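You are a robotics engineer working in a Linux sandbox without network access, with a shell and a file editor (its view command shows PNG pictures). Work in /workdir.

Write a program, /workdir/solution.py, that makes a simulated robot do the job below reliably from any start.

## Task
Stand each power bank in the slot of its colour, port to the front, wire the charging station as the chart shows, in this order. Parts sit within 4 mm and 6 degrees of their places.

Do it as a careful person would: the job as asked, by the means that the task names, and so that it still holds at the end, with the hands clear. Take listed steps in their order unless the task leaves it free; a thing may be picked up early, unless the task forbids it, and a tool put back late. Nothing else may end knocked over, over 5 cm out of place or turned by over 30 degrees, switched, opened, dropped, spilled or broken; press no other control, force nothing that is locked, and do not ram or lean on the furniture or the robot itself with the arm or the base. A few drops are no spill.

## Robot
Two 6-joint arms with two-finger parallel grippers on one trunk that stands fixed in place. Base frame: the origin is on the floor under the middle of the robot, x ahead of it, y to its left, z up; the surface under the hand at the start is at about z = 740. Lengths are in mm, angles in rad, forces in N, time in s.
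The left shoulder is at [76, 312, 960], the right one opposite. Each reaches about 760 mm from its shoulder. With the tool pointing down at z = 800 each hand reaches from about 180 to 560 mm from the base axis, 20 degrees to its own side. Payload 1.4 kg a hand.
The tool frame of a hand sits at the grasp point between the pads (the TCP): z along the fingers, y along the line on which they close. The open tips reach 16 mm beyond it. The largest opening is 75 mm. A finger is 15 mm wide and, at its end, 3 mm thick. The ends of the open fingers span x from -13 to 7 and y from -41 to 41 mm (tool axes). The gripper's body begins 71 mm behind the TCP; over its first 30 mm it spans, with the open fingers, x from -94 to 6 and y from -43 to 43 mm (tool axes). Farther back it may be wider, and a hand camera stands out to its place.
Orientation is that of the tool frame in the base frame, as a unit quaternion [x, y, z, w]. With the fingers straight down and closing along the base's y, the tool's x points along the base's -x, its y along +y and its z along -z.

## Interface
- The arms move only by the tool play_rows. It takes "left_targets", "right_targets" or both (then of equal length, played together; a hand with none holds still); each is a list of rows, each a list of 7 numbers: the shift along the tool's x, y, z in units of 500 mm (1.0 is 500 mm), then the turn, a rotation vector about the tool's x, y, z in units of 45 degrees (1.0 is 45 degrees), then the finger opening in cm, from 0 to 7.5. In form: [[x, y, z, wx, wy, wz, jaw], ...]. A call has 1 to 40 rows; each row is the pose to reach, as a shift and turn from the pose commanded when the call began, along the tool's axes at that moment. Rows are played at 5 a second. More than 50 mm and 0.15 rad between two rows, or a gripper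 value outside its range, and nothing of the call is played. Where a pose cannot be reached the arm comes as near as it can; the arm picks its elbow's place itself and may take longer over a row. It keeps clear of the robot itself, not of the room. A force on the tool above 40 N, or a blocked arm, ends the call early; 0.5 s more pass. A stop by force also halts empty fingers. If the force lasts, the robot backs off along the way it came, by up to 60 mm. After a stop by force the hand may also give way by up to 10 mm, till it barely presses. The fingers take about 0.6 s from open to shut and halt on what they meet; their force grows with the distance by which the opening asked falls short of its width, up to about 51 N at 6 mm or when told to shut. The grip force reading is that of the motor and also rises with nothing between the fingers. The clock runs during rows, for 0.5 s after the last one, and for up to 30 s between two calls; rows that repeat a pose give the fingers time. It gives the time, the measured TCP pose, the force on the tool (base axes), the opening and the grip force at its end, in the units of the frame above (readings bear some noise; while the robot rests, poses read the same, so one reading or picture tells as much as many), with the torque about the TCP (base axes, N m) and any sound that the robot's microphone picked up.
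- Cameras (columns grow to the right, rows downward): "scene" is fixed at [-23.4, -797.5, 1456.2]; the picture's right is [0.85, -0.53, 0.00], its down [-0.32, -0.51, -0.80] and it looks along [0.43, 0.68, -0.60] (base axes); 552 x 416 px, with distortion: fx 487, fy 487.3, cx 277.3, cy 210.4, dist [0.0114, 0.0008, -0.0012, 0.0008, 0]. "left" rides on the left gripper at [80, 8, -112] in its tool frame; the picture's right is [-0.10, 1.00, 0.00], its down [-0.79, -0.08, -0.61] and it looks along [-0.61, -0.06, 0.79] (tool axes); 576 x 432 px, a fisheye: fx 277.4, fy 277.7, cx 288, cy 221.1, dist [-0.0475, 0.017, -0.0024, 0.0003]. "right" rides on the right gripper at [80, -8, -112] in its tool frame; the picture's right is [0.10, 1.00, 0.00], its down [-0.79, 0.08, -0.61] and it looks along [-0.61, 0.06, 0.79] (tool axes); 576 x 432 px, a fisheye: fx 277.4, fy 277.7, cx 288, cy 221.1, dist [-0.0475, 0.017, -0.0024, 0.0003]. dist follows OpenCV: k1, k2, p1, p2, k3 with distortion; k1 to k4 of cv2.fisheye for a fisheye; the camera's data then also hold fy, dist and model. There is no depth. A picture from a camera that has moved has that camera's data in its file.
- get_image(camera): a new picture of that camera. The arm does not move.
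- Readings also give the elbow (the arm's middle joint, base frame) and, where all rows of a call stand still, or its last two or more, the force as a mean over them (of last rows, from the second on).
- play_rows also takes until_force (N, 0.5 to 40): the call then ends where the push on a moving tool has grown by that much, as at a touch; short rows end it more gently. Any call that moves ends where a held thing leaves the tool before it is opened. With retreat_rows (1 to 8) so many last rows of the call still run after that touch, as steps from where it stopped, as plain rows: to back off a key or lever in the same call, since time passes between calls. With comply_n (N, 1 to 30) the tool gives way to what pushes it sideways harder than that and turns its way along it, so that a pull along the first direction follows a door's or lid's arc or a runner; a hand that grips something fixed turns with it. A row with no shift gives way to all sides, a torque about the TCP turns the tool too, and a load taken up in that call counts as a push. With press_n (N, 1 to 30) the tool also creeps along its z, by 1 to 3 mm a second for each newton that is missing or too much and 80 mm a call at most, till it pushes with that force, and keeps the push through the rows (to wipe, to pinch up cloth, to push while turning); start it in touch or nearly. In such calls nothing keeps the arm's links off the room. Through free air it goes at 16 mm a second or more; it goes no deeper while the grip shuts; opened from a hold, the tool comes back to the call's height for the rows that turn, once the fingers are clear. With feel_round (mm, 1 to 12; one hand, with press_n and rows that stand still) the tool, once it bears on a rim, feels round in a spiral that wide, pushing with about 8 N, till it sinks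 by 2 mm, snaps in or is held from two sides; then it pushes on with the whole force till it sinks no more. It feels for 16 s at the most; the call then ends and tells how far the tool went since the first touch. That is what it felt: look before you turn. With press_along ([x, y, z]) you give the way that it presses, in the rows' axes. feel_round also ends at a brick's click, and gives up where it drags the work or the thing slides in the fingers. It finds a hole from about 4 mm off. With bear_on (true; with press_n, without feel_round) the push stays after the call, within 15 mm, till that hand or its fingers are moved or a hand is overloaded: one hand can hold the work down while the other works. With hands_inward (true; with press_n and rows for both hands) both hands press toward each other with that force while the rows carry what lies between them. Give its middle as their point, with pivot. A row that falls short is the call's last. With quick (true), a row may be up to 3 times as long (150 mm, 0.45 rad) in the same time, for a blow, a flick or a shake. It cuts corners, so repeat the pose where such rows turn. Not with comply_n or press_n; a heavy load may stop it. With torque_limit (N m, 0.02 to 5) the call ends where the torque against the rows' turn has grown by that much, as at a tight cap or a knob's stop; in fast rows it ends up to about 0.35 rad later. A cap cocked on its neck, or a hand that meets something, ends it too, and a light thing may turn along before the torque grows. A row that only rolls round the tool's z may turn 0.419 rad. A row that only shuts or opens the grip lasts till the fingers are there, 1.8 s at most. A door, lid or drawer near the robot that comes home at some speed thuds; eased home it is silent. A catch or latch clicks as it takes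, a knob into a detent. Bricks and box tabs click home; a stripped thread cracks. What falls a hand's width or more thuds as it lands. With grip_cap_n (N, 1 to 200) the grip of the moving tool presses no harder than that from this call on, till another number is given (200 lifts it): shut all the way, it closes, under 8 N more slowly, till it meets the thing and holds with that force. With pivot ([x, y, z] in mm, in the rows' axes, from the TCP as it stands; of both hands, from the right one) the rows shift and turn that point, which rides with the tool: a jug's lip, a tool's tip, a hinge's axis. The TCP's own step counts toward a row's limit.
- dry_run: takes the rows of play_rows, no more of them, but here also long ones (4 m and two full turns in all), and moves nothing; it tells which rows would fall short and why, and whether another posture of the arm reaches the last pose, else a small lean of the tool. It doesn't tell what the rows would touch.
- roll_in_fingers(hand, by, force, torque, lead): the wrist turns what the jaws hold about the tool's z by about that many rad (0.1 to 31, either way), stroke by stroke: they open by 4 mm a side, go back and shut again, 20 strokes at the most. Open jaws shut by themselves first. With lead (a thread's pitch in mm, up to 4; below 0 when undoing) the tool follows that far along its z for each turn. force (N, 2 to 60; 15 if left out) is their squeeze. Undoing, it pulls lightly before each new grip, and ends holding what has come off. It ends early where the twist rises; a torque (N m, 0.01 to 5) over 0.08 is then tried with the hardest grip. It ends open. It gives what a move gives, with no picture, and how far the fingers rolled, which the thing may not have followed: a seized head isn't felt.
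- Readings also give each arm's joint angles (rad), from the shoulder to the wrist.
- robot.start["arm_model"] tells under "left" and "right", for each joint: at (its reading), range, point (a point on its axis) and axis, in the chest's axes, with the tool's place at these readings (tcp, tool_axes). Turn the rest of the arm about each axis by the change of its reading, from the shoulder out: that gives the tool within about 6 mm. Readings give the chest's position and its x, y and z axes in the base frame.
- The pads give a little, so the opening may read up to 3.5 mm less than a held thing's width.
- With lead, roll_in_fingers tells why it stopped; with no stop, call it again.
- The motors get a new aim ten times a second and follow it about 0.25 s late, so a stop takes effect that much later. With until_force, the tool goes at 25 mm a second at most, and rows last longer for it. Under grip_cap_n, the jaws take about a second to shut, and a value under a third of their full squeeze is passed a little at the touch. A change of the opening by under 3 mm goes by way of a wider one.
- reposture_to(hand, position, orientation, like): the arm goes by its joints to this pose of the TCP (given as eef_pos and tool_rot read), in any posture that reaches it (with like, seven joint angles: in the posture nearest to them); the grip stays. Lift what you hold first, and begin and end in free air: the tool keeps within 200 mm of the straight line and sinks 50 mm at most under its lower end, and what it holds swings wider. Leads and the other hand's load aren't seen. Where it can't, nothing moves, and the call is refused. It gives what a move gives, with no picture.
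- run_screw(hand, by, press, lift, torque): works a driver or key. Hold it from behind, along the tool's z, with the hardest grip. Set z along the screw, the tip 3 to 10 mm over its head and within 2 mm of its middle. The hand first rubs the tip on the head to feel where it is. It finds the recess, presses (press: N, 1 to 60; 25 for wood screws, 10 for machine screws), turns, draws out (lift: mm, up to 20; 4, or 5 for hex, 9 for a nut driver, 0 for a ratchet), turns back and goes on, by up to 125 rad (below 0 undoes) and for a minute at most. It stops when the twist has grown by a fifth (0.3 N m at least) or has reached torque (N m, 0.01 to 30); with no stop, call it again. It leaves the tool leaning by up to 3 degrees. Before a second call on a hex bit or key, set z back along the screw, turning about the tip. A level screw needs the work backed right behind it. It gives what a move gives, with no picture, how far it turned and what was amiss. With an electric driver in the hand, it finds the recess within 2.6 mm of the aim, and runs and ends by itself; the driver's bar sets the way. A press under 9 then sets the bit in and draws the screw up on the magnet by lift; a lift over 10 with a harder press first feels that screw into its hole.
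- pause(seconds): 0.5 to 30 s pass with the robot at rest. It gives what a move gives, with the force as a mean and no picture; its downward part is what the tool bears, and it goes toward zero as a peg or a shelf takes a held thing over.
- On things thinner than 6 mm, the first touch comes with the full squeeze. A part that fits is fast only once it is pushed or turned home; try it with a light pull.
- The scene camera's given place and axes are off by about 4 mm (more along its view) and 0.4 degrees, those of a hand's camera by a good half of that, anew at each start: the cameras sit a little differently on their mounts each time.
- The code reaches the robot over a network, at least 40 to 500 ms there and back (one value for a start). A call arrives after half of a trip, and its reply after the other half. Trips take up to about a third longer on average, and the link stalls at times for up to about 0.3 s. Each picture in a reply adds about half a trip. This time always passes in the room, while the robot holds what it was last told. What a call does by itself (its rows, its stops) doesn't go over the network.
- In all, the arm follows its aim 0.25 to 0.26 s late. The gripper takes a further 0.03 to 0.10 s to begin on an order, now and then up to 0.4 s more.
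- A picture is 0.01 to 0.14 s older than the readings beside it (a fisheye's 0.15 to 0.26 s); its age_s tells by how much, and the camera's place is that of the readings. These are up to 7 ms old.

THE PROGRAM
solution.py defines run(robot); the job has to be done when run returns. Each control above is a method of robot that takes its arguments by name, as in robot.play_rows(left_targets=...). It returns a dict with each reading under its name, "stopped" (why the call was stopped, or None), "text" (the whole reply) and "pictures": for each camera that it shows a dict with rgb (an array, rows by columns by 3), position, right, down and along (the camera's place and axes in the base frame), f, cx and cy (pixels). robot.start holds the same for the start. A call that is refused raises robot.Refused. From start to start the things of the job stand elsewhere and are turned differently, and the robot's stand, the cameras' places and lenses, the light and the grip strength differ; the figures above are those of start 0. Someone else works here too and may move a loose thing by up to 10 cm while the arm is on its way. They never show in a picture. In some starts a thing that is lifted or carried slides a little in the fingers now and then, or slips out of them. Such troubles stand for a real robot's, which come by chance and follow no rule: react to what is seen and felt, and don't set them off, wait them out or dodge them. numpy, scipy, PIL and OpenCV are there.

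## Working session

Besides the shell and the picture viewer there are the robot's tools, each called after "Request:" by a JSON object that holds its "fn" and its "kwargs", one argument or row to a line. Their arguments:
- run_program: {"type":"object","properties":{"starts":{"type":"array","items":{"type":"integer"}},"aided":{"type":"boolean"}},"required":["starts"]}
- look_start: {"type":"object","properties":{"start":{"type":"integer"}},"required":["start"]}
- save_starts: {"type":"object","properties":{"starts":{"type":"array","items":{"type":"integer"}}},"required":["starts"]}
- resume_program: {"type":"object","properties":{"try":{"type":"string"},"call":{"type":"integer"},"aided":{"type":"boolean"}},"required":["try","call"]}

Start 0 reads:
time: 0.0
left_eef_pos: [243.8, 480.8, 1014.6]
left_tool_rot: [-0.006, 1.0, 0.007, -0.008]
left_contact_force: [1.1, 0.1, -0.2]
left_wrist_torque: [0.05, 0.01, 0.04]
left_opening: 75.1
left_grip_force: 0.1
left_joint angles: [-0.661, 0.082, 0.0, 1.606, 1.457, 1.592, -0.649]
left_elbow: [93.0, 324.9, 1223.0]
right_eef_pos: [310.5, -117.6, 980.9]
right_tool_rot: [-0.008, 1.0, 0.009, 0.0]
right_contact_force: [-0.5, -0.3, 0.2]
right_wrist_torque: [-0.02, 0.01, -0.01]
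right_opening: 75.1
right_grip_force: 0.1
right_joint angles: [0.55, 0.278, 0.0, 1.504, 1.349, 1.555, 0.532]
right_elbow: [139.0, -251.9, 1214.0]
chest position: [0.1, 0.0, 959.9]
chest axes: [[1.0, -0.0004, 0.0], [0.0004, 1.0, 0.0], [0.0, 0.0, 1.0]]
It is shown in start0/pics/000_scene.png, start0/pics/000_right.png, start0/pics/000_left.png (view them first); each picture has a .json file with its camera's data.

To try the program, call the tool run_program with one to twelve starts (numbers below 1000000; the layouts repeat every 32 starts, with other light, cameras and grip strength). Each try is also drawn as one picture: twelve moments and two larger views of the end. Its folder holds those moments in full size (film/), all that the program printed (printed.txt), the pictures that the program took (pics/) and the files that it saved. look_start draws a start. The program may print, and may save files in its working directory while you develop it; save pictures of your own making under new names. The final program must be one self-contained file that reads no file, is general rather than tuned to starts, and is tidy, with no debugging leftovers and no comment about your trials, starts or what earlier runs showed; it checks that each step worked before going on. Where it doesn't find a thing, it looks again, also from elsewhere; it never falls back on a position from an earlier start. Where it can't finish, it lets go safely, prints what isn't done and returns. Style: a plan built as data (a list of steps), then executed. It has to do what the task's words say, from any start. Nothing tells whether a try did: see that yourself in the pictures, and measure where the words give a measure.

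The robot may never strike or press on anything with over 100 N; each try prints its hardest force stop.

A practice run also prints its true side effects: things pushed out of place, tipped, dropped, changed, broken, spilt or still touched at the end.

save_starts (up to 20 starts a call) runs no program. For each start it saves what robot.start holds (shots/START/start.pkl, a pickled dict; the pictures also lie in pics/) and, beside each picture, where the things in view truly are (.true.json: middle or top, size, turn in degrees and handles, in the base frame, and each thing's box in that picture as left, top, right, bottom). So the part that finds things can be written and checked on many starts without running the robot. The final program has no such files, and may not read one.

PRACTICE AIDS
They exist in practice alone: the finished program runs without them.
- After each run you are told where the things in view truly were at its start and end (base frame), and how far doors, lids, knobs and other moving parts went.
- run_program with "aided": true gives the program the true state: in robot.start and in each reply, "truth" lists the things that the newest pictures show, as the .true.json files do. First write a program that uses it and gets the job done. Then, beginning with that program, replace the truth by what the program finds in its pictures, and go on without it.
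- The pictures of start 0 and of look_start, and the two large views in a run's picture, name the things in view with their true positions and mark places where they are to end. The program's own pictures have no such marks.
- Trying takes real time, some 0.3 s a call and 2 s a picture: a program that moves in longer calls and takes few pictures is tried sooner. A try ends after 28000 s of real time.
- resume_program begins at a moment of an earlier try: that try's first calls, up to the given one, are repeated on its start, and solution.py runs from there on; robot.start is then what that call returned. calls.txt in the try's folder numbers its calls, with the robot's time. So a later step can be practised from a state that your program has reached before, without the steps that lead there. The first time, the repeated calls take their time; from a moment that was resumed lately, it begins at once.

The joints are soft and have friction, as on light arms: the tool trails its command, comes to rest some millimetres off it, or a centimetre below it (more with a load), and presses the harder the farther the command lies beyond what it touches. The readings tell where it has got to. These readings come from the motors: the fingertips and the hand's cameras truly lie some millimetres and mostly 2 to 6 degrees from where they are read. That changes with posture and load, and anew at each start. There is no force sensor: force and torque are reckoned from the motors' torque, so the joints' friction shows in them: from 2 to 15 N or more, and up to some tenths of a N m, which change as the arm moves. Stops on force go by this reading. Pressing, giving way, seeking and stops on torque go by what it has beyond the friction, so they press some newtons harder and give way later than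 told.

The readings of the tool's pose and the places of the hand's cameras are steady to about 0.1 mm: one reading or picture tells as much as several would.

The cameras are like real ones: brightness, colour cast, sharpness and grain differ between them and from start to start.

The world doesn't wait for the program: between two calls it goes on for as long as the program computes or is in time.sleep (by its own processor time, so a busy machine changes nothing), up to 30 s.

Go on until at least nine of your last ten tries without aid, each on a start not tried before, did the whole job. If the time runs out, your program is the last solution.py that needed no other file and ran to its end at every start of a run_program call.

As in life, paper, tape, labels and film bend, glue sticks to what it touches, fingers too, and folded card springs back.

```bash
cd /workdir; ls -laR . | head -50; cat start0/pics/*.json
```

```text
.:
total 16
drwxr-xr-x  4 agent agent 4096 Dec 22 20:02 .
drwxr-xr-x 22 root  root  4096 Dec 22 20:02 ..
drwxr-xr-x  2 agent agent 4096 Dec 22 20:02 pics
drwxr-xr-x  3 agent agent 4096 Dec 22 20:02 start0

./pics:
total 8
drwxr-xr-x 2 agent agent 4096 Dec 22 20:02 .
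drwxr-xr-x 4 agent agent 4096 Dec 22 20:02 ..

./start0:
total 12
drwxr-xr-x 3 agent agent 4096 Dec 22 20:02 .
drwxr-xr-x 4 agent agent 4096 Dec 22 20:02 ..
drwxr-xr-x 2 agent agent 4096 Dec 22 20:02 pics

./start0/pics:
total 1152
drwxr-xr-x 2 agent agent   4096 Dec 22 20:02 .
drwxr-xr-x 3 agent agent   4096 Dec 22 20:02 ..
-rw-r--r-- 1 agent agent    271 Jan  1  1970 000_left.json
-rw-r--r-- 1 agent agent 369424 Jan  1  1970 000_left.png
-rw-r--r-- 1 agent agent    272 Jan  1  1970 000_right.json
-rw-r--r-- 1 agent agent 391757 Jan  1  1970 000_right.png
-rw-r--r-- 1 agent agent    275 Jan  1  1970 000_scene.json
-rw-r--r-- 1 agent agent 390302 Jan  1  1970 000_scene.png
{"position": [165.6, 486.7, 1127.9], "right": [0.0861, 0.9962, 0.0118], "down": [0.7969, -0.076, 0.5993], "along": [0.598, -0.0422, -0.8004], "f": 277.4, "cx": 288.0, "cy": 221.1, "fy": 277.7, "dist": [-0.0475, 0.017, -0.0024, 0.0003], "model": "fisheye", "age_s": 0.199}{"position": [231.2, -128.9, 1093.0], "right": [-0.114, 0.9933, 0.0167], "down": [0.7849, 0.0797, 0.6145], "along": [0.6091, 0.0833, -0.7887], "f": 277.4, "cx": 288.0, "cy": 221.1, "fy": 277.7, "dist": [-0.0475, 0.017, -0.0024, 0.0003], "model": "fisheye", "age_s": 0.212}{"position": [-23.4, -797.5, 1456.2], "right": [0.8452, -0.5345, 0.0], "down": [-0.3211, -0.5077, -0.7995], "along": [0.4273, 0.6757, -0.6007], "f": 487.0, "cx": 277.3, "cy": 210.4, "fy": 487.3, "dist": [0.0114, 0.0008, -0.0012, 0.0008, 0], "model": "radial", "age_s": 0.051}
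```

View /workdir/start0/pics/000_scene.png

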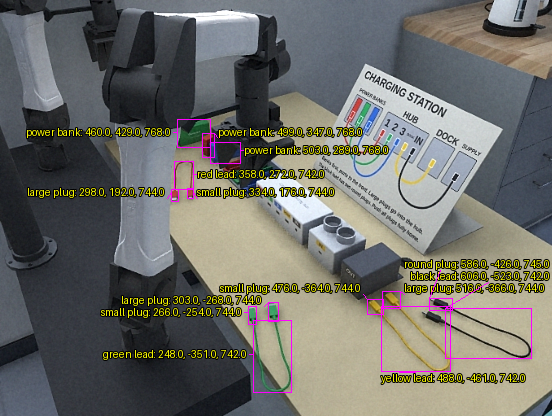

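View /workdir/start0/pics/000_right.png

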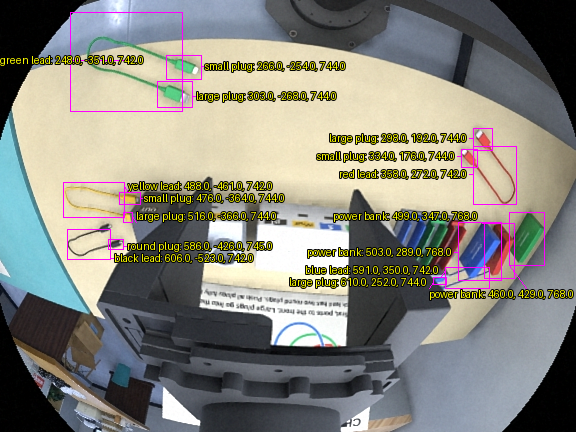

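View /workdir/start0/pics/000_left.png

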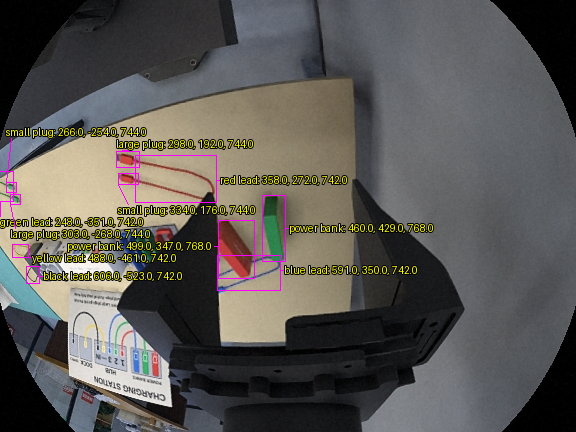

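Request:
{"fn": "save_starts", "kwargs": {
  "starts": [0,1,2,3,4,5,6,7,8,9,10,11,12,13,14,15]
}}

```text
shots/0: start.pkl, pics/000_scene.true.json, pics/000_right.true.json, pics/000_left.true.json
shots/1: start.pkl, pics/000_scene.true.json, pics/000_right.true.json, pics/000_left.true.json
shots/2: start.pkl, pics/000_scene.true.json, pics/000_right.true.json, pics/000_left.true.json
shots/3: start.pkl, pics/000_scene.true.json, pics/000_right.true.json, pics/000_left.true.json
shots/4: start.pkl, pics/000_scene.true.json, pics/000_right.true.json, pics/000_left.true.json
shots/5: start.pkl, pics/000_scene.true.json, pics/000_right.true.json, pics/000_left.true.json
shots/6: start.pkl, pics/000_scene.true.json, pics/000_right.true.json, pics/000_left.true.json
shots/7: start.pkl, pics/000_scene.true.json, pics/000_right.true.json, pics/000_left.true.json
shots/8: start.pkl, pics/000_scene.true.json, pics/000_right.true.json, pics/000_left.true.json
shots/9: start.pkl, pics/000_scene.true.json, pics/000_right.true.json, pics/000_left.true.json
shots/10: start.pkl, pics/000_scene.true.json, pics/000_right.true.json, pics/000_left.true.json
shots/11: start.pkl, pics/000_scene.true.json, pics/000_right.true.json, pics/000_left.true.json
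shots/12: start.pkl, pics/000_scene.true.json, pics/000_right.true.json, pics/000_left.true.json
shots/13: start.pkl, pics/000_scene.true.json, pics/000_right.true.json, pics/000_left.true.json
shots/14: start.pkl, pics/000_scene.true.json, pics/000_right.true.json, pics/000_left.true.json
shots/15: start.pkl, pics/000_scene.true.json, pics/000_right.true.json, pics/000_left.true.json
```

```bash
cd /workdir; nproc; free -g; python3 -c "
import sys, cv2, scipy, numpy, PIL; print(sys.version, cv2.__version__, scipy.__version__, numpy.__version__)"; pip list 2>/dev/null
```

```text
2
               total        used        free      shared  buff/cache   available
Mem:               3           0           3           0           0           3
Swap:              0           0           0
3.13.15 (main, Aug  5 2026, 12:25:43) [GCC 15.3.0] 4.12.0 1.16.1 2.3.5
```

```bash
cd /workdir; python3 -c "
import pickle, numpy as np
d=pickle.load(open('shots/0/start.pkl','rb'))
def show(d,i=0):
    for k,v in d.items():
        if isinstance(v,dict):
            print(' '*i+k+':'); show(v,i+2)
        elif isinstance(v,np.ndarray): print(' '*i+k,v.shape)
        else: print(' '*i+k,repr(v))
show(d)
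"; cat shots/0/pics/000_scene.true.json; ls shots/0/pics; python3 -c "help('modules')" 2>/dev/null | tail -80; which gcc g++ cc
```

```text
stopped None
text 'time: 0.0\nleft_eef_pos: [243.8, 480.8, 1014.6]\nleft_tool_rot: [-0.006, 1.0, 0.007, -0.008]\nleft_contact_force: [1.1, 0.1, -0.2]\nleft_wrist_torque: [0.05, 0.01, 0.04]\nleft_opening: 75.1\nleft_grip_force: 0.1\nleft_joint angles: [-0.661, 0.082, 0.0, 1.606, 1.457, 1.592, -0.649]\nleft_elbow: [93.0, 324.9, 1223.0]\nright_eef_pos: [310.5, -117.6, 980.9]\nright_tool_rot: [-0.008, 1.0, 0.009, 0.0]\nright_contact_force: [-0.5, -0.3, 0.2]\nright_wrist_torque: [-0.02, 0.01, -0.01]\nright_opening: 75.1\nright_grip_force: 0.1\nright_joint angles: [0.55, 0.278, 0.0, 1.504, 1.349, 1.555, 0.532]\nright_elbow: [139.0, -251.9, 1214.0]\nchest position: [0.1, 0.0, 959.9]\nchest axes: [[1.0, -0.0004, 0.0], [0.0004, 1.0, 0.0], [0.0, 0.0, 1.0]]'
time 0.0
left_eef_pos [243.8, 480.8, 1014.6]
left_tool_rot [-0.006, 1.0, 0.007, -0.008]
left_contact_force [1.1, 0.1, -0.2]
left_wrist_torque [0.05, 0.01, 0.04]
left_opening 75.1
left_grip_force 0.1
left_joint angles [-0.661, 0.082, 0.0, 1.606, 1.457, 1.592, -0.649]
left_elbow [93.0, 324.9, 1223.0]
right_eef_pos [310.5, -117.6, 980.9]
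right_tool_rot [-0.008, 1.0, 0.009, 0.0]
right_contact_force [-0.5, -0.3, 0.2]
right_wrist_torque [-0.02, 0.01, -0.01]
right_opening 75.1
right_grip_force 0.1
right_joint angles [0.55, 0.278, 0.0, 1.504, 1.349, 1.555, 0.532]
right_elbow [139.0, -251.9, 1214.0]
chest position [0.1, 0.0, 959.9]
chest axes [[1.0, -0.0004, 0.0], [0.0004, 1.0, 0.0], [0.0, 0.0, 1.0]]
pictures:
  scene:
    position (3,)
    right (3,)
    down (3,)
    along (3,)
    f 487.0
    cx 277.3
    cy 210.4
    fy 487.3
    dist (5,)
    model 'radial'
    age_s 0.051
    rgb (416, 552, 3)
  right:
    position (3,)
    right (3,)
    down (3,)
    along (3,)
    f 277.4
    cx 288.0
    cy 221.1
    fy 277.7
    dist (4,)
    model 'fisheye'
    age_s 0.212
    rgb (432, 576, 3)
  left:
    position (3,)
    right (3,)
    down (3,)
    along (3,)
    f 277.4
    cx 288.0
    cy 221.1
    fy 277.7
    dist (4,)
    model 'fisheye'
    age_s 0.199
    rgb (432, 576, 3)
arm_model:
  left:
    at [-0.66131, 0.08151, 0.0, 1.60553, 1.45805, 1.59157, -0.64891]
    range [[-2.58309, 3.01942], [-1.53589, 2.05949], [0.0, 0.0], [0.03491, 3.05433], [-1.53589, 1.53589], [0.03491, 3.10669], [-2.05949, 2.05949]]
    point [[60.0, 300.0, -40.9], [75.8, 312.3, 0.0], [75.8, 312.3, 0.0], [92.8, 325.5, 263.1], [290.3, 479.2, 294.3], [321.3, 503.3, 220.2], [289.5, 479.6, 185.0]]
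    axis [[0.0, 0.0, -1.0], [-0.6142, 0.7892, 0.0], [0.0, 0.0, 0.0], [-0.6142, 0.7892, 0.0], [-0.6142, 0.7892, 0.0], [0.7892, 0.6142, -0.0036], [0.0156, -0.0142, 0.9998]]
    slides [False, False, False, False, False, False, False]
    tcp [243.5, 480.9, 54.7]
    tool_axes [[-0.9998, -0.0124, 0.0154], [-0.0122, 0.9998, 0.0144], [-0.0156, 0.0142, -0.9998]]
  right:
    at [0.5496, 0.27733, 0.0, 1.50482, 1.34949, 1.55561, 0.53285]
    range [[-2.58309, 3.01942], [-1.53589, 2.05949], [0.0, 0.0], [0.03491, 3.05433], [-1.53589, 1.53589], [0.03491, 3.10669], [-2.05949, 2.05949]]
    point [[60.0, -300.0, -40.9], [77.0, -289.5, 0.0], [77.0, -289.5, 0.0], [138.7, -251.8, 253.9], [353.7, -120.1, 261.1], [388.0, -99.1, 187.5], [354.3, -119.1, 151.8]]
    axis [[0.0, 0.0, 1.0], [-0.5224, 0.8527, 0.0], [0.0, 0.0, 0.0], [-0.5224, 0.8527, 0.0], [-0.5224, 0.8527, 0.0], [-0.8527, -0.5223, -0.0098], [0.0004, 0.0181, -0.9998]]
    slides [False, False, False, False, False, False, False]
    tcp [310.4, -117.4, 20.8]
    tool_axes [[-0.9999, -0.0168, -0.0008], [-0.0169, 0.9997, 0.0181], [0.0004, 0.0181, -0.9998]]
{"time_s": 0.0, "things": [{"name": "power bank", "centre": [499.0, 347.0, 768.0], "size": [22.0, 100.0, 56.0], "yaw": -74.0, "tilt": 0, "foot_top_z": [740.0, 796.0], "box": [202, 133, 214, 157]}, {"name": "power bank", "centre": [460.0, 429.0, 768.0], "size": [22.0, 100.0, 56.0], "yaw": 89.0, "tilt": 0, "foot_top_z": [740.0, 796.0], "box": [177, 119, 210, 147]}, {"name": "power bank", "centre": [503.0, 289.0, 768.0], "size": [22.0, 100.0, 56.0], "yaw": -94.0, "tilt": 0, "foot_top_z": [740.0, 796.0], "box": [210, 142, 240, 163]}, {"name": "red lead", "centre": [358.0, 272.0, 742.0], "corners": [[342.0, 193.0, 744.0], [400.0, 325.0, 742.0], [373.0, 333.0, 742.0], [306.0, 211.0, 744.0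]], "top_z": 744.0, "box": [174, 161, 193, 189]}, {"name": "large plug", "centre": [298.0, 192.0, 744.0], "size": [16.0, 9.0, 44.0], "yaw": 155.0, "tilt": 90, "foot_top_z": [740.0, 749.0], "box": [171, 189, 178, 201]}, {"name": "small plug", "centre": [334.0, 176.0, 744.0], "size": [13.0, 9.0, 42.0], "yaw": 155.0, "tilt": 90, "foot_top_z": [740.0, 749.0], "box": [187, 188, 193, 198]}, {"name": "green lead", "centre": [248.0, -351.0, 742.0], "corners": [[241.0, -414.0, 742.0], [296.0, -286.0, 744.0], [259.0, -271.0, 744.0], [212.0, -404.0, 741.0]], "top_z": 744.0, "box": [253, 320, 291, 392]}, {"name": "large plug", "centre": [303.0, -268.0, 744.0], "size": [16.0, 9.0, 44.0], "yaw": -22.0, "tilt": 90, "foot_top_z": [740.0, 749.0], "box": [268, 302, 278, 321]}, {"name": "small plug", "centre": [266.0, -254.0, 744.0], "size": [13.0, 9.0, 42.0], "yaw": -22.0, "tilt": 90, "foot_top_z": [740.0, 749.0], "box": [248, 306, 256, 324]}, {"name": "blue lead", "centre": [591.0, 350.0, 742.0], "corners": [[603.0, 270.0, 744.0], [640.0, 286.0, 744.0], [581.0, 416.0, 742.0], [553.0, 403.0, 742.0]], "top_z": 744.0}, {"name": "large plug", "centre": [610.0, 252.0, 744.0], "size": [16.0, 9.0, 44.0], "yaw": -157.0, "tilt": 90, "foot_top_z": [740.0, 749.0]}, {"name": "yellow lead", "centre": [488.0, -461.0, 742.0], "corners": [[501.0, -524.0, 742.0], [514.0, -386.0, 744.0], [475.0, -382.0, 744.0], [469.0, -524.0, 742.0]], "top_z": 744.0, "box": [381, 306, 450, 371]}, {"name": "large plug", "centre": [516.0, -366.0, 744.0], "size": [16.0, 9.0, 44.0], "yaw": -5.0, "tilt": 90, "foot_top_z": [740.0, 749.0], "box": [382, 291, 400, 308]}, {"name": "small plug", "centre": [476.0, -364.0, 744.0], "size": [13.0, 9.0, 42.0], "yaw": -5.0, "tilt": 90, "foot_top_z": [740.0, 749.0], "box": [367, 299, 383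, 314]}, {"name": "black lead", "centre": [606.0, -523.0, 742.0], "corners": [[619.0, -586.0, 742.0], [647.0, -573.0, 742.0], [594.0, -444.0, 745.0], [557.0, -460.0, 745.0]], "top_z": 745.0, "box": [445, 308, 531, 358]}, {"name": "round plug", "centre": [586.0, -426.0, 745.0], "size": [11.0, 11.0, 45.0], "yaw": 23.0, "tilt": 90, "foot_top_z": [740.0, 751.0], "box": [429, 298, 452, 310]}]}000_left.json
000_left.png
000_left.true.json
000_right.json
000_right.png
000_right.true.json
000_scene.json
000_scene.png
000_scene.true.json
__future__          _string             fileinput           resource
__hello__           _strptime           fnmatch             rlcompleter
__phello__          _struct             fractions           robot_link
_abc                _suggestions        fsspec              runpy
_aix_support        _symtable           ftplib              sched
_android_support    _sysconfig          functools           scipy
_apple_support      _sysconfigdata__linux_x86_64-linux-gnu gc                  secrets
_ast                _testbuffer         genericpath         select
_asyncio            _testcapi           getopt              selectors
_bisect             _testclinic         getpass             shelve
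_blake2             _testclinic_limited gettext             shlex
_bz2                _testexternalinspection glfw                shutil
_codecs             _testimportmultiple glob                signal
_codecs_cn          _testinternalcapi   graphlib            site
_codecs_hk          _testlimitedcapi    grp                 smtplib
_codecs_iso2022     _testmultiphase     gzip                socket
_codecs_jp          _testsinglephase    hashlib             socketserver
_codecs_kr          _thread             heapq               sqlite3
_codecs_tw          _threading_local    hmac                sre_compile
_collections        _tokenize           html                sre_constants
_collections_abc    _tracemalloc        http                sre_parse
_colorize           _typing             idlelib             ssl
_compat_pickle      _uuid               imaplib             stat
_compression        _warnings           importlib           statistics
_contextvars        _weakref            importlib_resources string
_csv                _weakrefset         inspect             stringprep
_ctypes             _xxtestfuzz         io                  struct
_ctypes_test        _zoneinfo           ipaddress           subprocess
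_curses             abc                 itertools           symtable
_curses_panel       absl                json                sys
_datetime           antigravity         keyword             sysconfig
_dbm                argparse            linecache           syslog
_decimal            array               locale              tabnanny
_elementtree        ast                 logging             tarfile
_functools          asyncio             lzma                tempfile
_gdbm               atexit              mailbox             termios
_hashlib            base64              marshal             test
_heapq              bdb                 math                textwrap
_imp                binascii            mimetypes           this
_interpchannels     bisect              mmap                threading
_interpqueues       builtins            modulefinder        time
_interpreters       bz2                 mujoco              timeit
_io                 cProfile            multiprocessing     tkinter
_ios_support        calendar            netrc               token
_json               cmath               ntpath              tokenize
_locale             cmd                 nturl2path          tomllib
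_lsprof             code                numbers             trace
_lzma               codecs              numpy               traceback
_markupbase         codeop              opcode              tracemalloc
_md5                collections         operator            tty
_multibytecodec     colorsys            optparse            turtle
_multiprocessing    compileall          os                  turtledemo
_opcode             concurrent          pathlib             types
_opcode_metadata    configparser        pdb                 typing
_operator           contextlib          pickle              typing_extensions
_osx_support        contextvars         pickletools         unicodedata
_pickle             copy                pkgutil             unittest
_posixshmem         copyreg             platform            urllib
_posixsubprocess    csv                 plistlib            uuid
_py_abc             ctypes              poplib              venv
_pydatetime         curses              posix               warnings
_pydecimal          cv2                 posixpath           wave
_pyio               dataclasses         pprint              weakref
_pylong             datetime            profile             webbrowser
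_pyrepl             dbm                 pstats              wsgiref
_queue              decimal             pty                 xml
_random             difflib             pwd                 xmlrpc
_sha1               dis                 py_compile          xxlimited
_sha2               doctest             pyclbr              xxlimited_35
_sha3               email               pydoc               xxsubtype
_signal             encodings           pydoc_data          zipapp
_sitebuiltins       ensurepip           pyexpat             zipfile
_socket             enum                queue               zipimport
_sqlite3            errno               quopri              zipp
_sre                etils               random              zlib
_ssl                faulthandler        re                  zoneinfo

Enter any module name to get more help.  Or, type "modules spam" to search
for modules whose name or summary contain the string "spam".
which: no gcc in (/usr/local/sbin:/usr/local/bin:/usr/sbin:/usr/bin:/sbin:/bin)
which: no g++ in (/usr/local/sbin:/usr/local/bin:/usr/sbin:/usr/bin:/sbin:/bin)
which: no cc in (/usr/local/sbin:/usr/local/bin:/usr/sbin:/usr/bin:/sbin:/bin)
```

Request:
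{"fn": "save_starts", "kwargs": {
  "starts": [16,17,18,19,20,21,22,23,24,25,26,27,28,29,30,31]
}}

```text
shots/16: start.pkl, pics/000_scene.true.json, pics/000_right.true.json, pics/000_left.true.json
shots/17: start.pkl, pics/000_scene.true.json, pics/000_right.true.json, pics/000_left.true.json
shots/18: start.pkl, pics/000_scene.true.json, pics/000_right.true.json, pics/000_left.true.json
shots/19: start.pkl, pics/000_scene.true.json, pics/000_right.true.json, pics/000_left.true.json
shots/20: start.pkl, pics/000_scene.true.json, pics/000_right.true.json, pics/000_left.true.json
shots/21: start.pkl, pics/000_scene.true.json, pics/000_right.true.json, pics/000_left.true.json
shots/22: start.pkl, pics/000_scene.true.json, pics/000_right.true.json, pics/000_left.true.json
shots/23: start.pkl, pics/000_scene.true.json, pics/000_right.true.json, pics/000_left.true.json
shots/24: start.pkl, pics/000_scene.true.json, pics/000_right.true.json, pics/000_left.true.json
shots/25: start.pkl, pics/000_scene.true.json, pics/000_right.true.json, pics/000_left.true.json
shots/26: start.pkl, pics/000_scene.true.json, pics/000_right.true.json, pics/000_left.true.json
shots/27: start.pkl, pics/000_scene.true.json, pics/000_right.true.json, pics/000_left.true.json
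shots/28: start.pkl, pics/000_scene.true.json, pics/000_right.true.json, pics/000_left.true.json
shots/29: start.pkl, pics/000_scene.true.json, pics/000_right.true.json, pics/000_left.true.json
shots/30: start.pkl, pics/000_scene.true.json, pics/000_right.true.json, pics/000_left.true.json
shots/31: start.pkl, pics/000_scene.true.json, pics/000_right.true.json, pics/000_left.true.json
```

```bash
cd /workdir; mkdir -p v; cat > mont.py <<'E'
import sys, cv2, numpy as np
def mont(ims, cols, out, scale=1):
    h=max(i.shape[0] for i in ims); w=max(i.shape[1] for i in ims)
    rows=(len(ims)+cols-1)//cols
    M=np.zeros((rows*h,cols*w,3),np.uint8)
    for k,i in enumerate(ims):
        r,c=divmod(k,cols); M[r*h:r*h+i.shape[0],c*w:c*w+i.shape[1]]=i
    if scale!=1: M=cv2.resize(M,None,fx=scale,fy=scale,interpolation=cv2.INTER_CUBIC if scale>1 else cv2.INTER_AREA)
    cv2.imwrite(out,M)
if __name__=='__main__':
    out,cols,scale=sys.argv[1],int(sys.argv[2]),float(sys.argv[3])
    mont([cv2.imread(p) for p in sys.argv[4:]],cols,out,scale)
E
python3 mont.py v/a.png 3 1 shots/{0,1,2,3,4,5,6,7,8}/pics/000_scene.png; python3 mont.py v/b.png 1 3 shots/0/pics/000_scene.png
```

```text
(no output)
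```

View /workdir/v/a.png

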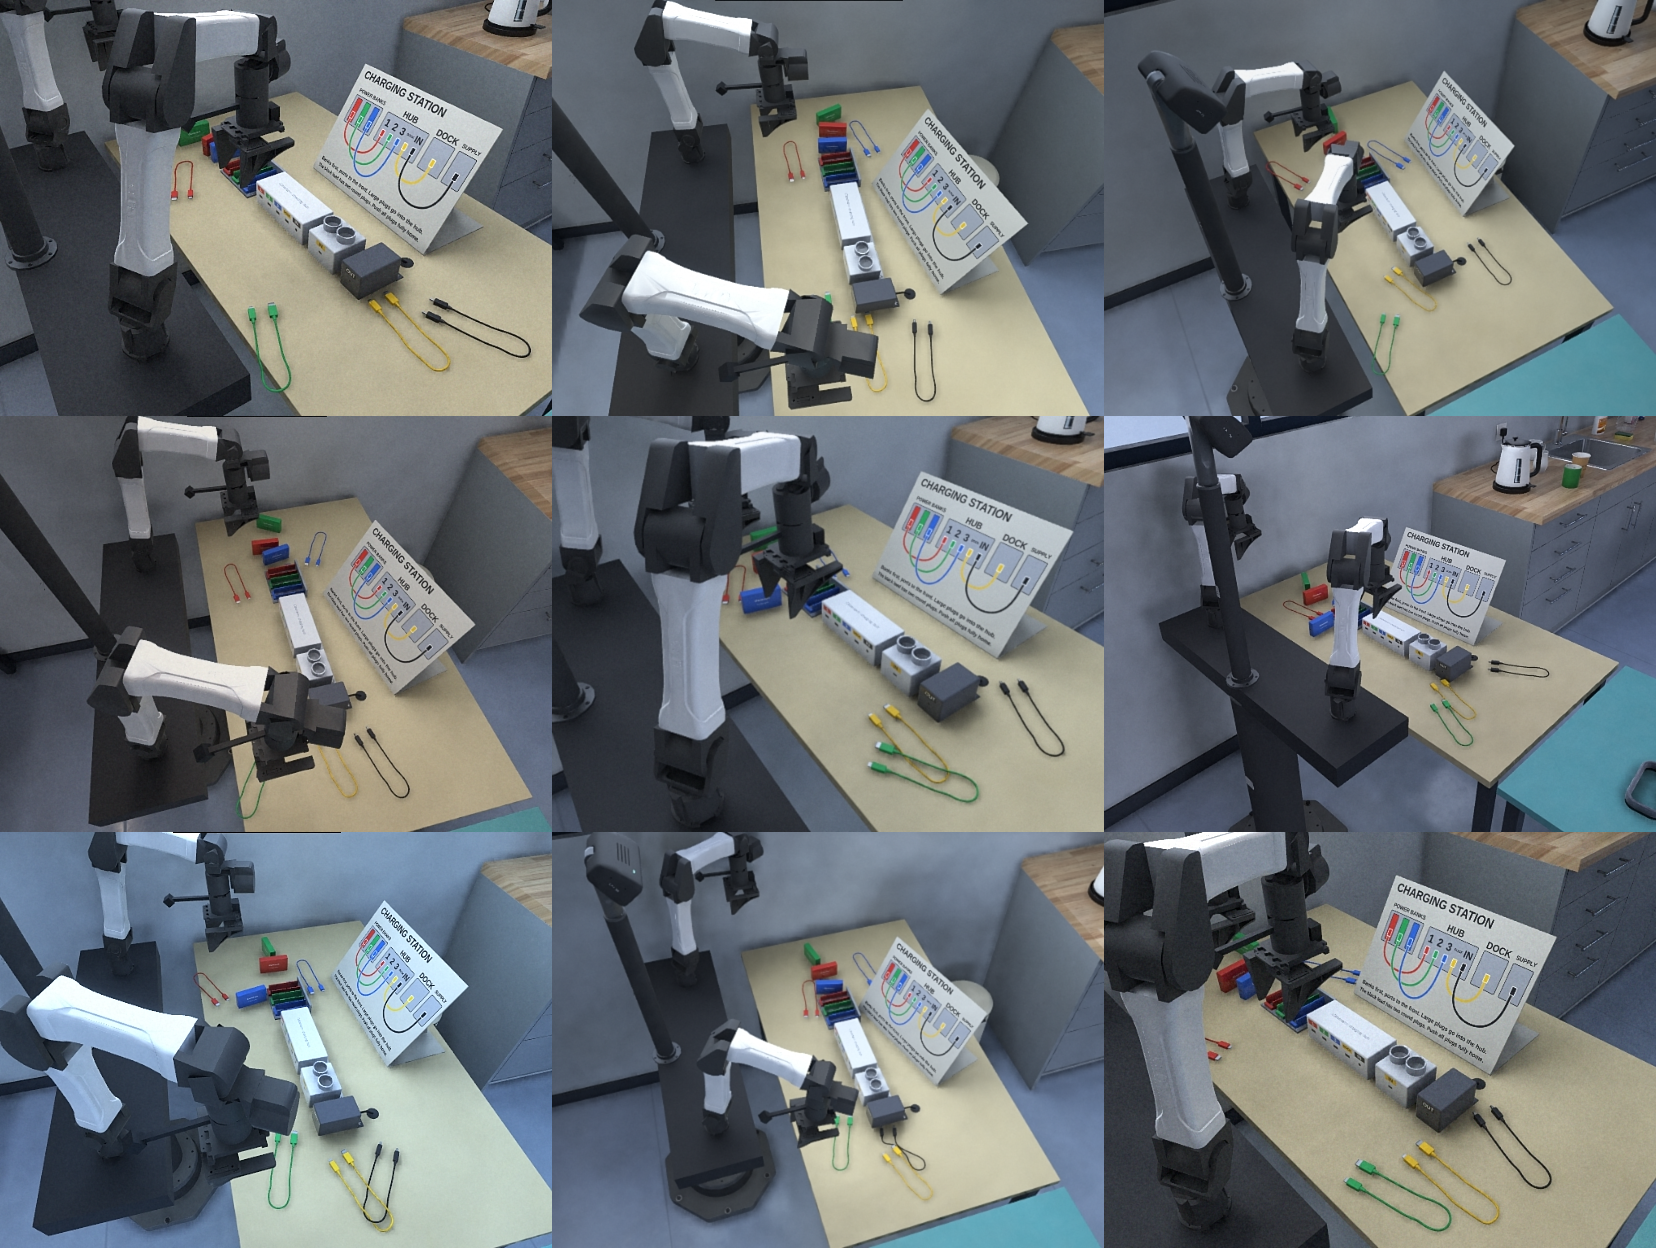

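View /workdir/v/b.png

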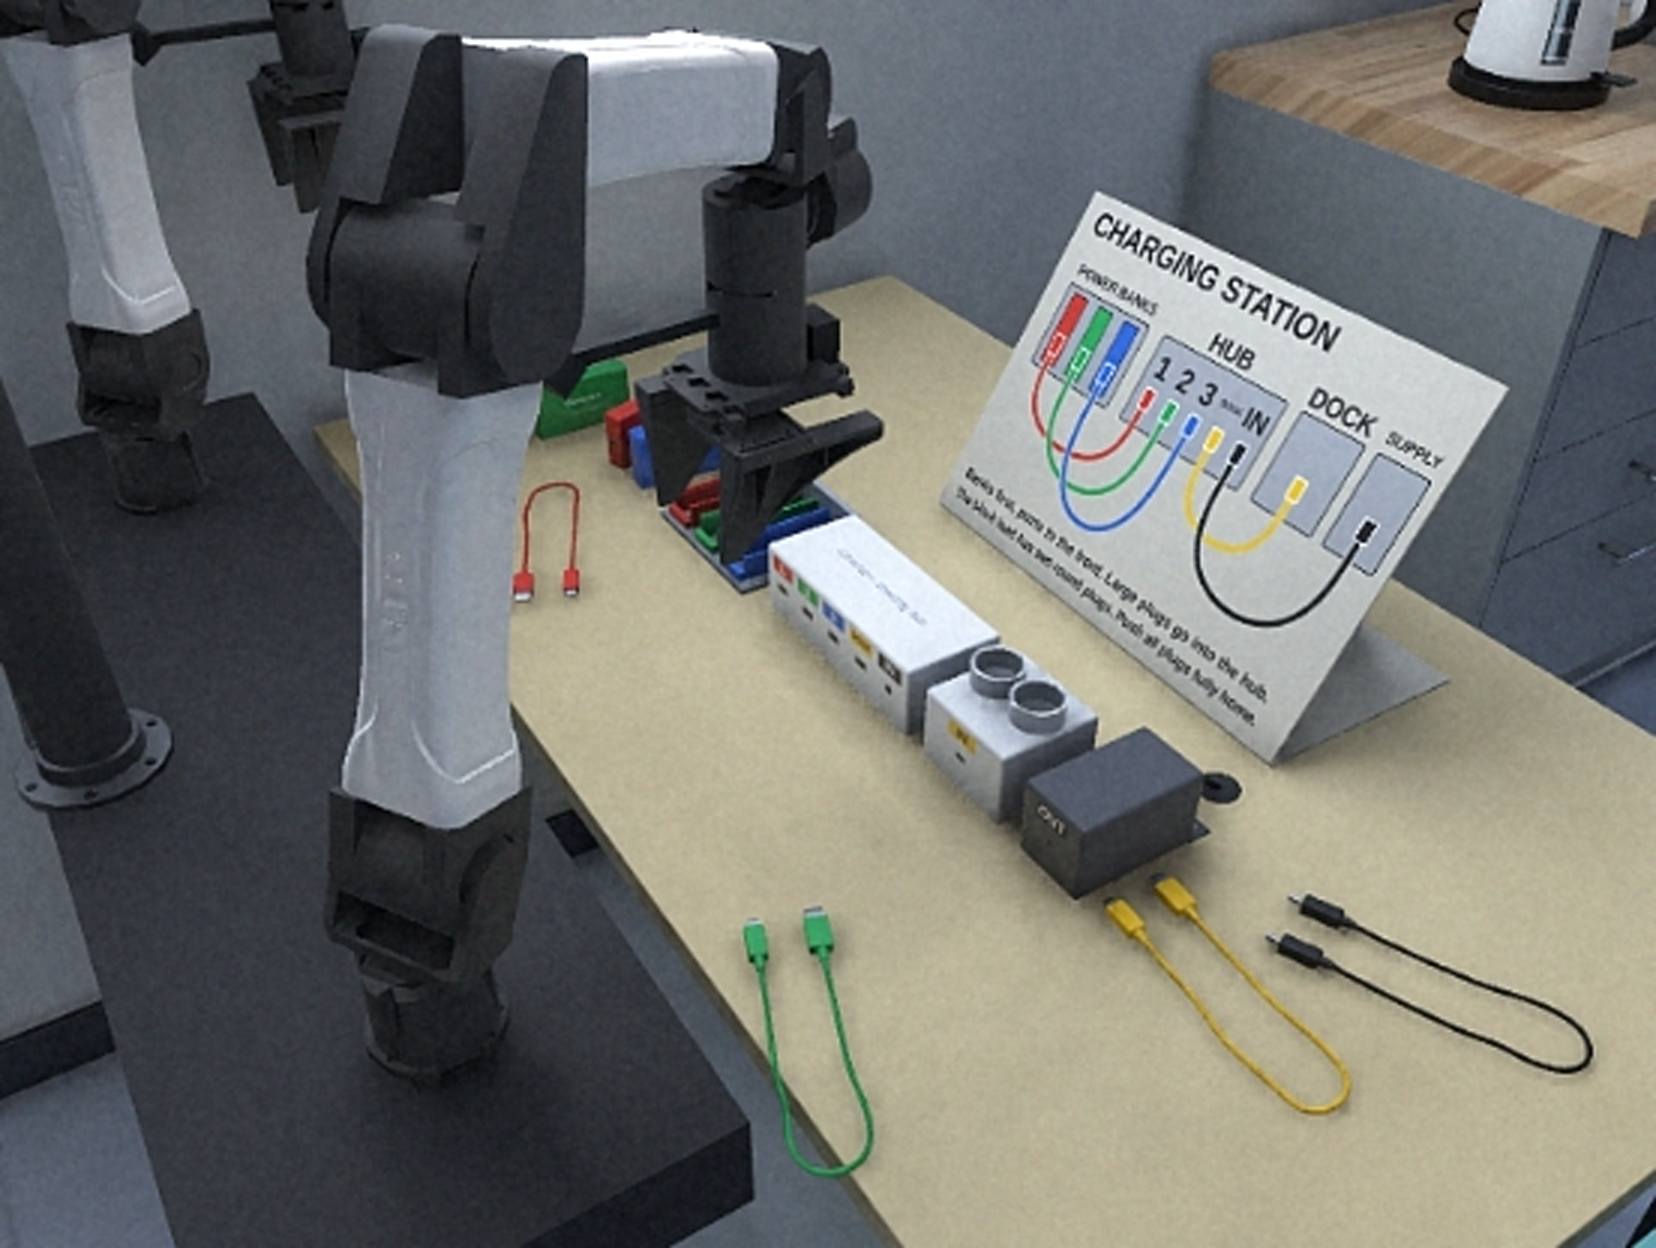

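```bash
cd /workdir; python3 mont.py v/a.png 4 0.8 shots/{9,10,11,12,13,14,15,16,17,18,19,20}/pics/000_scene.png;  python3 mont.py v/b.png 4 0.8 shots/{21,22,23,24,25,26,27,28,29,30,31}/pics/000_scene.png
python3 - <<'E'
import json,pickle
names=set()
for s in range(32):
    d=pickle.load(open(f'shots/{s}/start.pkl','rb'))
    T={}
    for c in ['scene','left','right']:
        for t in json.load(open(f'shots/{s}/pics/000_{c}.true.json'))['things']:
            T[(t['name'],tuple(t['centre']))]=t; names.add(t['name'])
    print(s,'L',d['left_eef_pos'],'R',d['right_eef_pos'],'chest',d['chest position'],'cam',d['pictures']['scene']['position'],d['pictures']['scene']['f'],d['pictures']['left']['f'],d['pictures']['right']['f'])
    print('    banks',[(int(t['centre'][0]),int(t['centre'][1]),int(t['centre'][2]),int(t['yaw'])) for t in T.values() if t['name']=='power bank'])
print(names)
E
```

```text
0 L [243.8, 480.8, 1014.6] R [310.5, -117.6, 980.9] chest [0.1, 0.0, 959.9] cam [ -23.4 -797.5 1456.2] 487.0 277.4 277.4
    banks [(499, 347, 768, -74), (460, 429, 768, 89), (503, 289, 768, -94)]
1 L [289.4, 271.0, 979.2] R [299.3, -400.7, 977.6] chest [0.1, -0.0, 960.0] cam [ 333.1 -558.8 1687. ] 370.9 277.4 277.4
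    banks [(520, 439, 768, -103), (519, 520, 768, 112), (505, 364, 768, -97)]
2 L [303.9, 344.7, 980.3] R [271.3, -5.0, 980.7] chest [0.1, -0.2, 960.0] cam [ -73.  -924.4 2194.5] 557.5 277.4 277.4
    banks [(474, 491, 768, -73), (515, 616, 768, 173), (479, 431, 768, -99)]
3 L [343.9, 284.7, 981.6] R [287.8, -419.3, 1003.8] chest [-0.1, 0.1, 959.9] cam [ 294.8 -612.8 1710.3] 361.7 277.4 277.4
    banks [(475, 386, 768, -94), (517, 510, 768, -124), (504, 335, 768, -79)]
4 L [295.8, 150.6, 981.1] R [314.1, -105.2, 981.4] chest [0.1, -0.1, 959.8] cam [   4.2 -701.1 1449.7] 468.1 277.4 277.4
    banks [(533, 354, 768, -89), (588, 465, 768, -95), (420, 195, 768, -103)]
5 L [252.8, 479.0, 977.2] R [311.6, -115.3, 981.0] chest [-0.1, 0.0, 960.0] cam [ -629.9 -1133.8  1822.8] 557.5 277.4 277.4
    banks [(488, 346, 768, -97), (514, 437, 768, 150), (374, 173, 768, -87)]
6 L [338.3, 212.5, 980.2] R [268.8, -448.6, 1014.5] chest [-0.0, -0.2, 960.1] cam [ 309.8 -720.3 1595.8] 371.6 277.4 277.4
    banks [(551, 330, 768, -92), (551, 413, 768, -173), (442, 181, 768, -80)]
7 L [265.1, 459.5, 1025.5] R [258.3, -461.3, 977.8] chest [0.0, 0.0, 960.0] cam [  120.1 -1158.4  2266.3] 557.5 277.4 277.4
    banks [(560, 295, 768, -88), (539, 386, 768, 12), (554, 209, 768, -105)]
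8 L [312.3, 113.4, 981.5] R [296.5, -154.7, 1005.6] chest [-0.0, -0.0, 959.9] cam [ -23.1 -728.3 1466.9] 494.8 277.4 277.4
    banks [(461, 307, 768, -83), (558, 411, 768, 5), (480, 248, 768, -79)]
9 L [313.1, 246.8, 1017.3] R [284.6, -417.9, 975.9] chest [-0.1, 0.1, 960.0] cam [-575.1 -991.2 2007.8] 557.5 277.4 277.4
    banks [(485, 406, 768, -81), (496, 549, 768, -112), (390, 232, 768, -71)]
10 L [282.8, 282.3, 979.1] R [297.4, -399.7, 976.0] chest [-0.0, 0.1, 960.0] cam [  20.8  461.7 1714.1] 399.0 277.4 277.4
    banks [(470, 447, 768, -84), (515, 533, 768, -110), (481, 355, 768, -90)]
11 L [208.3, 516.0, 977.3] R [272.6, -21.0, 981.2] chest [-0.1, 0.1, 960.0] cam [ 340.8 -724.6 1559. ] 401.5 277.4 277.4
    banks [(461, 466, 768, 108), (526, 575, 768, 133), (477, 347, 768, -91)]
12 L [246.2, 476.0, 1028.6] R [265.6, -71.0, 1013.7] chest [-0.1, -0.2, 960.1] cam [ 197.3 -311.9 1851.5] 390.7 277.4 277.4
    banks [(500, 344, 768, -79), (474, 411, 768, -84), (474, 289, 768, -82)]
13 L [314.4, 246.2, 1026.1] R [297.0, -405.0, 977.1] chest [0.0, -0.1, 959.9] cam [  94.1 -707.2 1991.4] 527.5 277.4 277.4
    banks [(531, 464, 768, -78), (574, 592, 768, -139), (404, 249, 768, 88)]
14 L [227.3, 498.8, 975.9] R [268.1, -27.4, 981.4] chest [-0.0, 0.0, 959.8] cam [ 144.4 -111.7 1924.1] 459.5 277.4 277.4
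    banks [(477, 391, 768, -102), (486, 482, 768, 159), (496, 320, 768, -102)]
15 L [287.5, 173.2, 1002.4] R [315.4, -105.4, 981.2] chest [0.0, 0.1, 960.0] cam [ 314.6 -865.6 1434. ] 389.1 277.4 277.4
    banks [(514, 355, 768, -88), (468, 440, 768, 40), (496, 281, 768, -93)]
16 L [189.7, 522.9, 1006.0] R [268.6, -10.5, 982.0] chest [0.2, -0.1, 960.1] cam [-251.5 -862.5 2153.4] 557.5 277.4 277.4
    banks [(544, 492, 768, -84), (536, 602, 768, 112), (534, 422, 768, -82)]
17 L [289.2, 275.9, 979.1] R [269.5, -29.4, 1001.6] chest [-0.0, -0.1, 960.1] cam [ -69.4 -775.  1203. ] 532.1 277.4 277.4
    banks [(495, 428, 768, -91), (455, 516, 768, -49), (498, 367, 768, -98)]
18 L [225.9, 492.4, 1029.2] R [284.5, -426.4, 975.6] chest [0.2, 0.1, 960.2] cam [ 149.3   25.8 1870.8] 396.5 277.4 277.4
    banks [(515, 395, 768, -92), (537, 447, 768, -86), (548, 332, 768, -82)]
19 L [246.7, 477.0, 1025.7] R [270.2, -445.4, 977.0] chest [0.0, 0.0, 960.2] cam [-465.4 -861.7 2187.5] 557.5 277.4 277.4
    banks [(539, 337, 768, -84), (569, 462, 768, 15), (550, 279, 768, -87)]
20 L [300.2, 265.0, 979.4] R [269.5, 2.6, 983.6] chest [0.1, -0.2, 960.0] cam [ 219.7  111.6 1926. ] 476.7 277.4 277.4
    banks [(471, 500, 768, -74), (515, 597, 768, -25), (382, 336, 768, -88)]
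21 L [298.8, 261.4, 1005.6] R [307.8, -374.6, 978.0] chest [-0.0, 0.0, 960.1] cam [   29.2 -1015.4  2174.2] 557.5 277.4 277.4
    banks [(483, 490, 768, -89), (454, 573, 768, 119), (479, 426, 768, -112)]
22 L [262.4, 462.5, 976.9] R [303.4, -138.7, 979.8] chest [0.2, 0.3, 960.0] cam [ -926.9 -1373.2  2159.6] 557.5 277.4 277.4
    banks [(495, 287, 768, -90), (517, 397, 768, 120), (472, 225, 768, -101)]
23 L [260.7, 460.8, 978.2] R [309.8, -118.1, 980.2] chest [-0.1, -0.2, 960.2] cam [  92.1  443.9 1722.2] 557.5 277.4 277.4
    banks [(517, 297, 768, -78), (491, 418, 768, 102), (538, 210, 768, -98)]
24 L [285.1, 174.3, 1031.4] R [308.7, -119.4, 980.3] chest [-0.0, 0.0, 960.0] cam [  -71.2 -1258.4  1980.6] 557.5 277.4 277.4
    banks [(522, 335, 768, -90), (522, 413, 768, -71), (550, 271, 768, -58)]
25 L [243.9, 479.0, 977.0] R [271.7, -442.9, 977.5] chest [-0.1, 0.0, 960.2] cam [ 106.3 -671.4 1628.3] 435.9 277.4 277.4
    banks [(561, 354, 768, -90), (535, 427, 768, 45), (519, 290, 768, -92)]
26 L [250.8, 479.8, 1008.9] R [252.9, -94.4, 1017.2] chest [-0.2, 0.0, 959.8] cam [ 198.6 -226.1 1887.8] 395.4 277.4 277.4
    banks [(482, 347, 768, -85), (502, 490, 768, -30), (375, 174, 768, -62)]
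27 L [290.2, 271.7, 979.2] R [297.0, -395.1, 976.5] chest [0.0, 0.1, 960.0] cam [ -31.1  499.  1749.4] 472.8 277.4 277.4
    banks [(477, 449, 768, -78), (436, 541, 768, -29), (383, 321, 768, -88)]
28 L [322.0, 231.6, 980.3] R [284.4, -422.2, 977.6] chest [0.2, 0.1, 960.0] cam [ 183.1 -907.5 1877.9] 504.1 277.4 277.4
    banks [(500, 386, 768, 90), (515, 440, 768, -110), (469, 327, 768, -93)]
29 L [327.6, 228.0, 1004.5] R [263.2, -75.4, 980.2] chest [-0.1, 0.0, 960.0] cam [ 201.8 -767.4 1579.9] 446.5 277.4 277.4
    banks [(489, 382, 768, 13), (463, 478, 768, -79), (533, 289, 768, -76)]
30 L [343.6, 240.4, 1009.1] R [281.4, -426.3, 975.7] chest [0.1, -0.0, 960.2] cam [ -265.4 -1000.3  2120.6] 557.5 277.4 277.4
    banks [(529, 386, 768, -93), (551, 488, 768, 26), (428, 245, 768, -71)]
31 L [318.6, 232.3, 980.3] R [268.6, -66.0, 979.5] chest [-0.1, 0.1, 960.0] cam [ 207.7  240.3 1868.9] 388.4 277.4 277.4
    banks [(499, 374, 768, -89), (471, 477, 768, 108), (475, 319, 768, 82)]
{'round plug', 'power bank', 'black lead', 'red lead', 'yellow lead', 'blue lead', 'large plug', 'small plug', 'green lead'}
```

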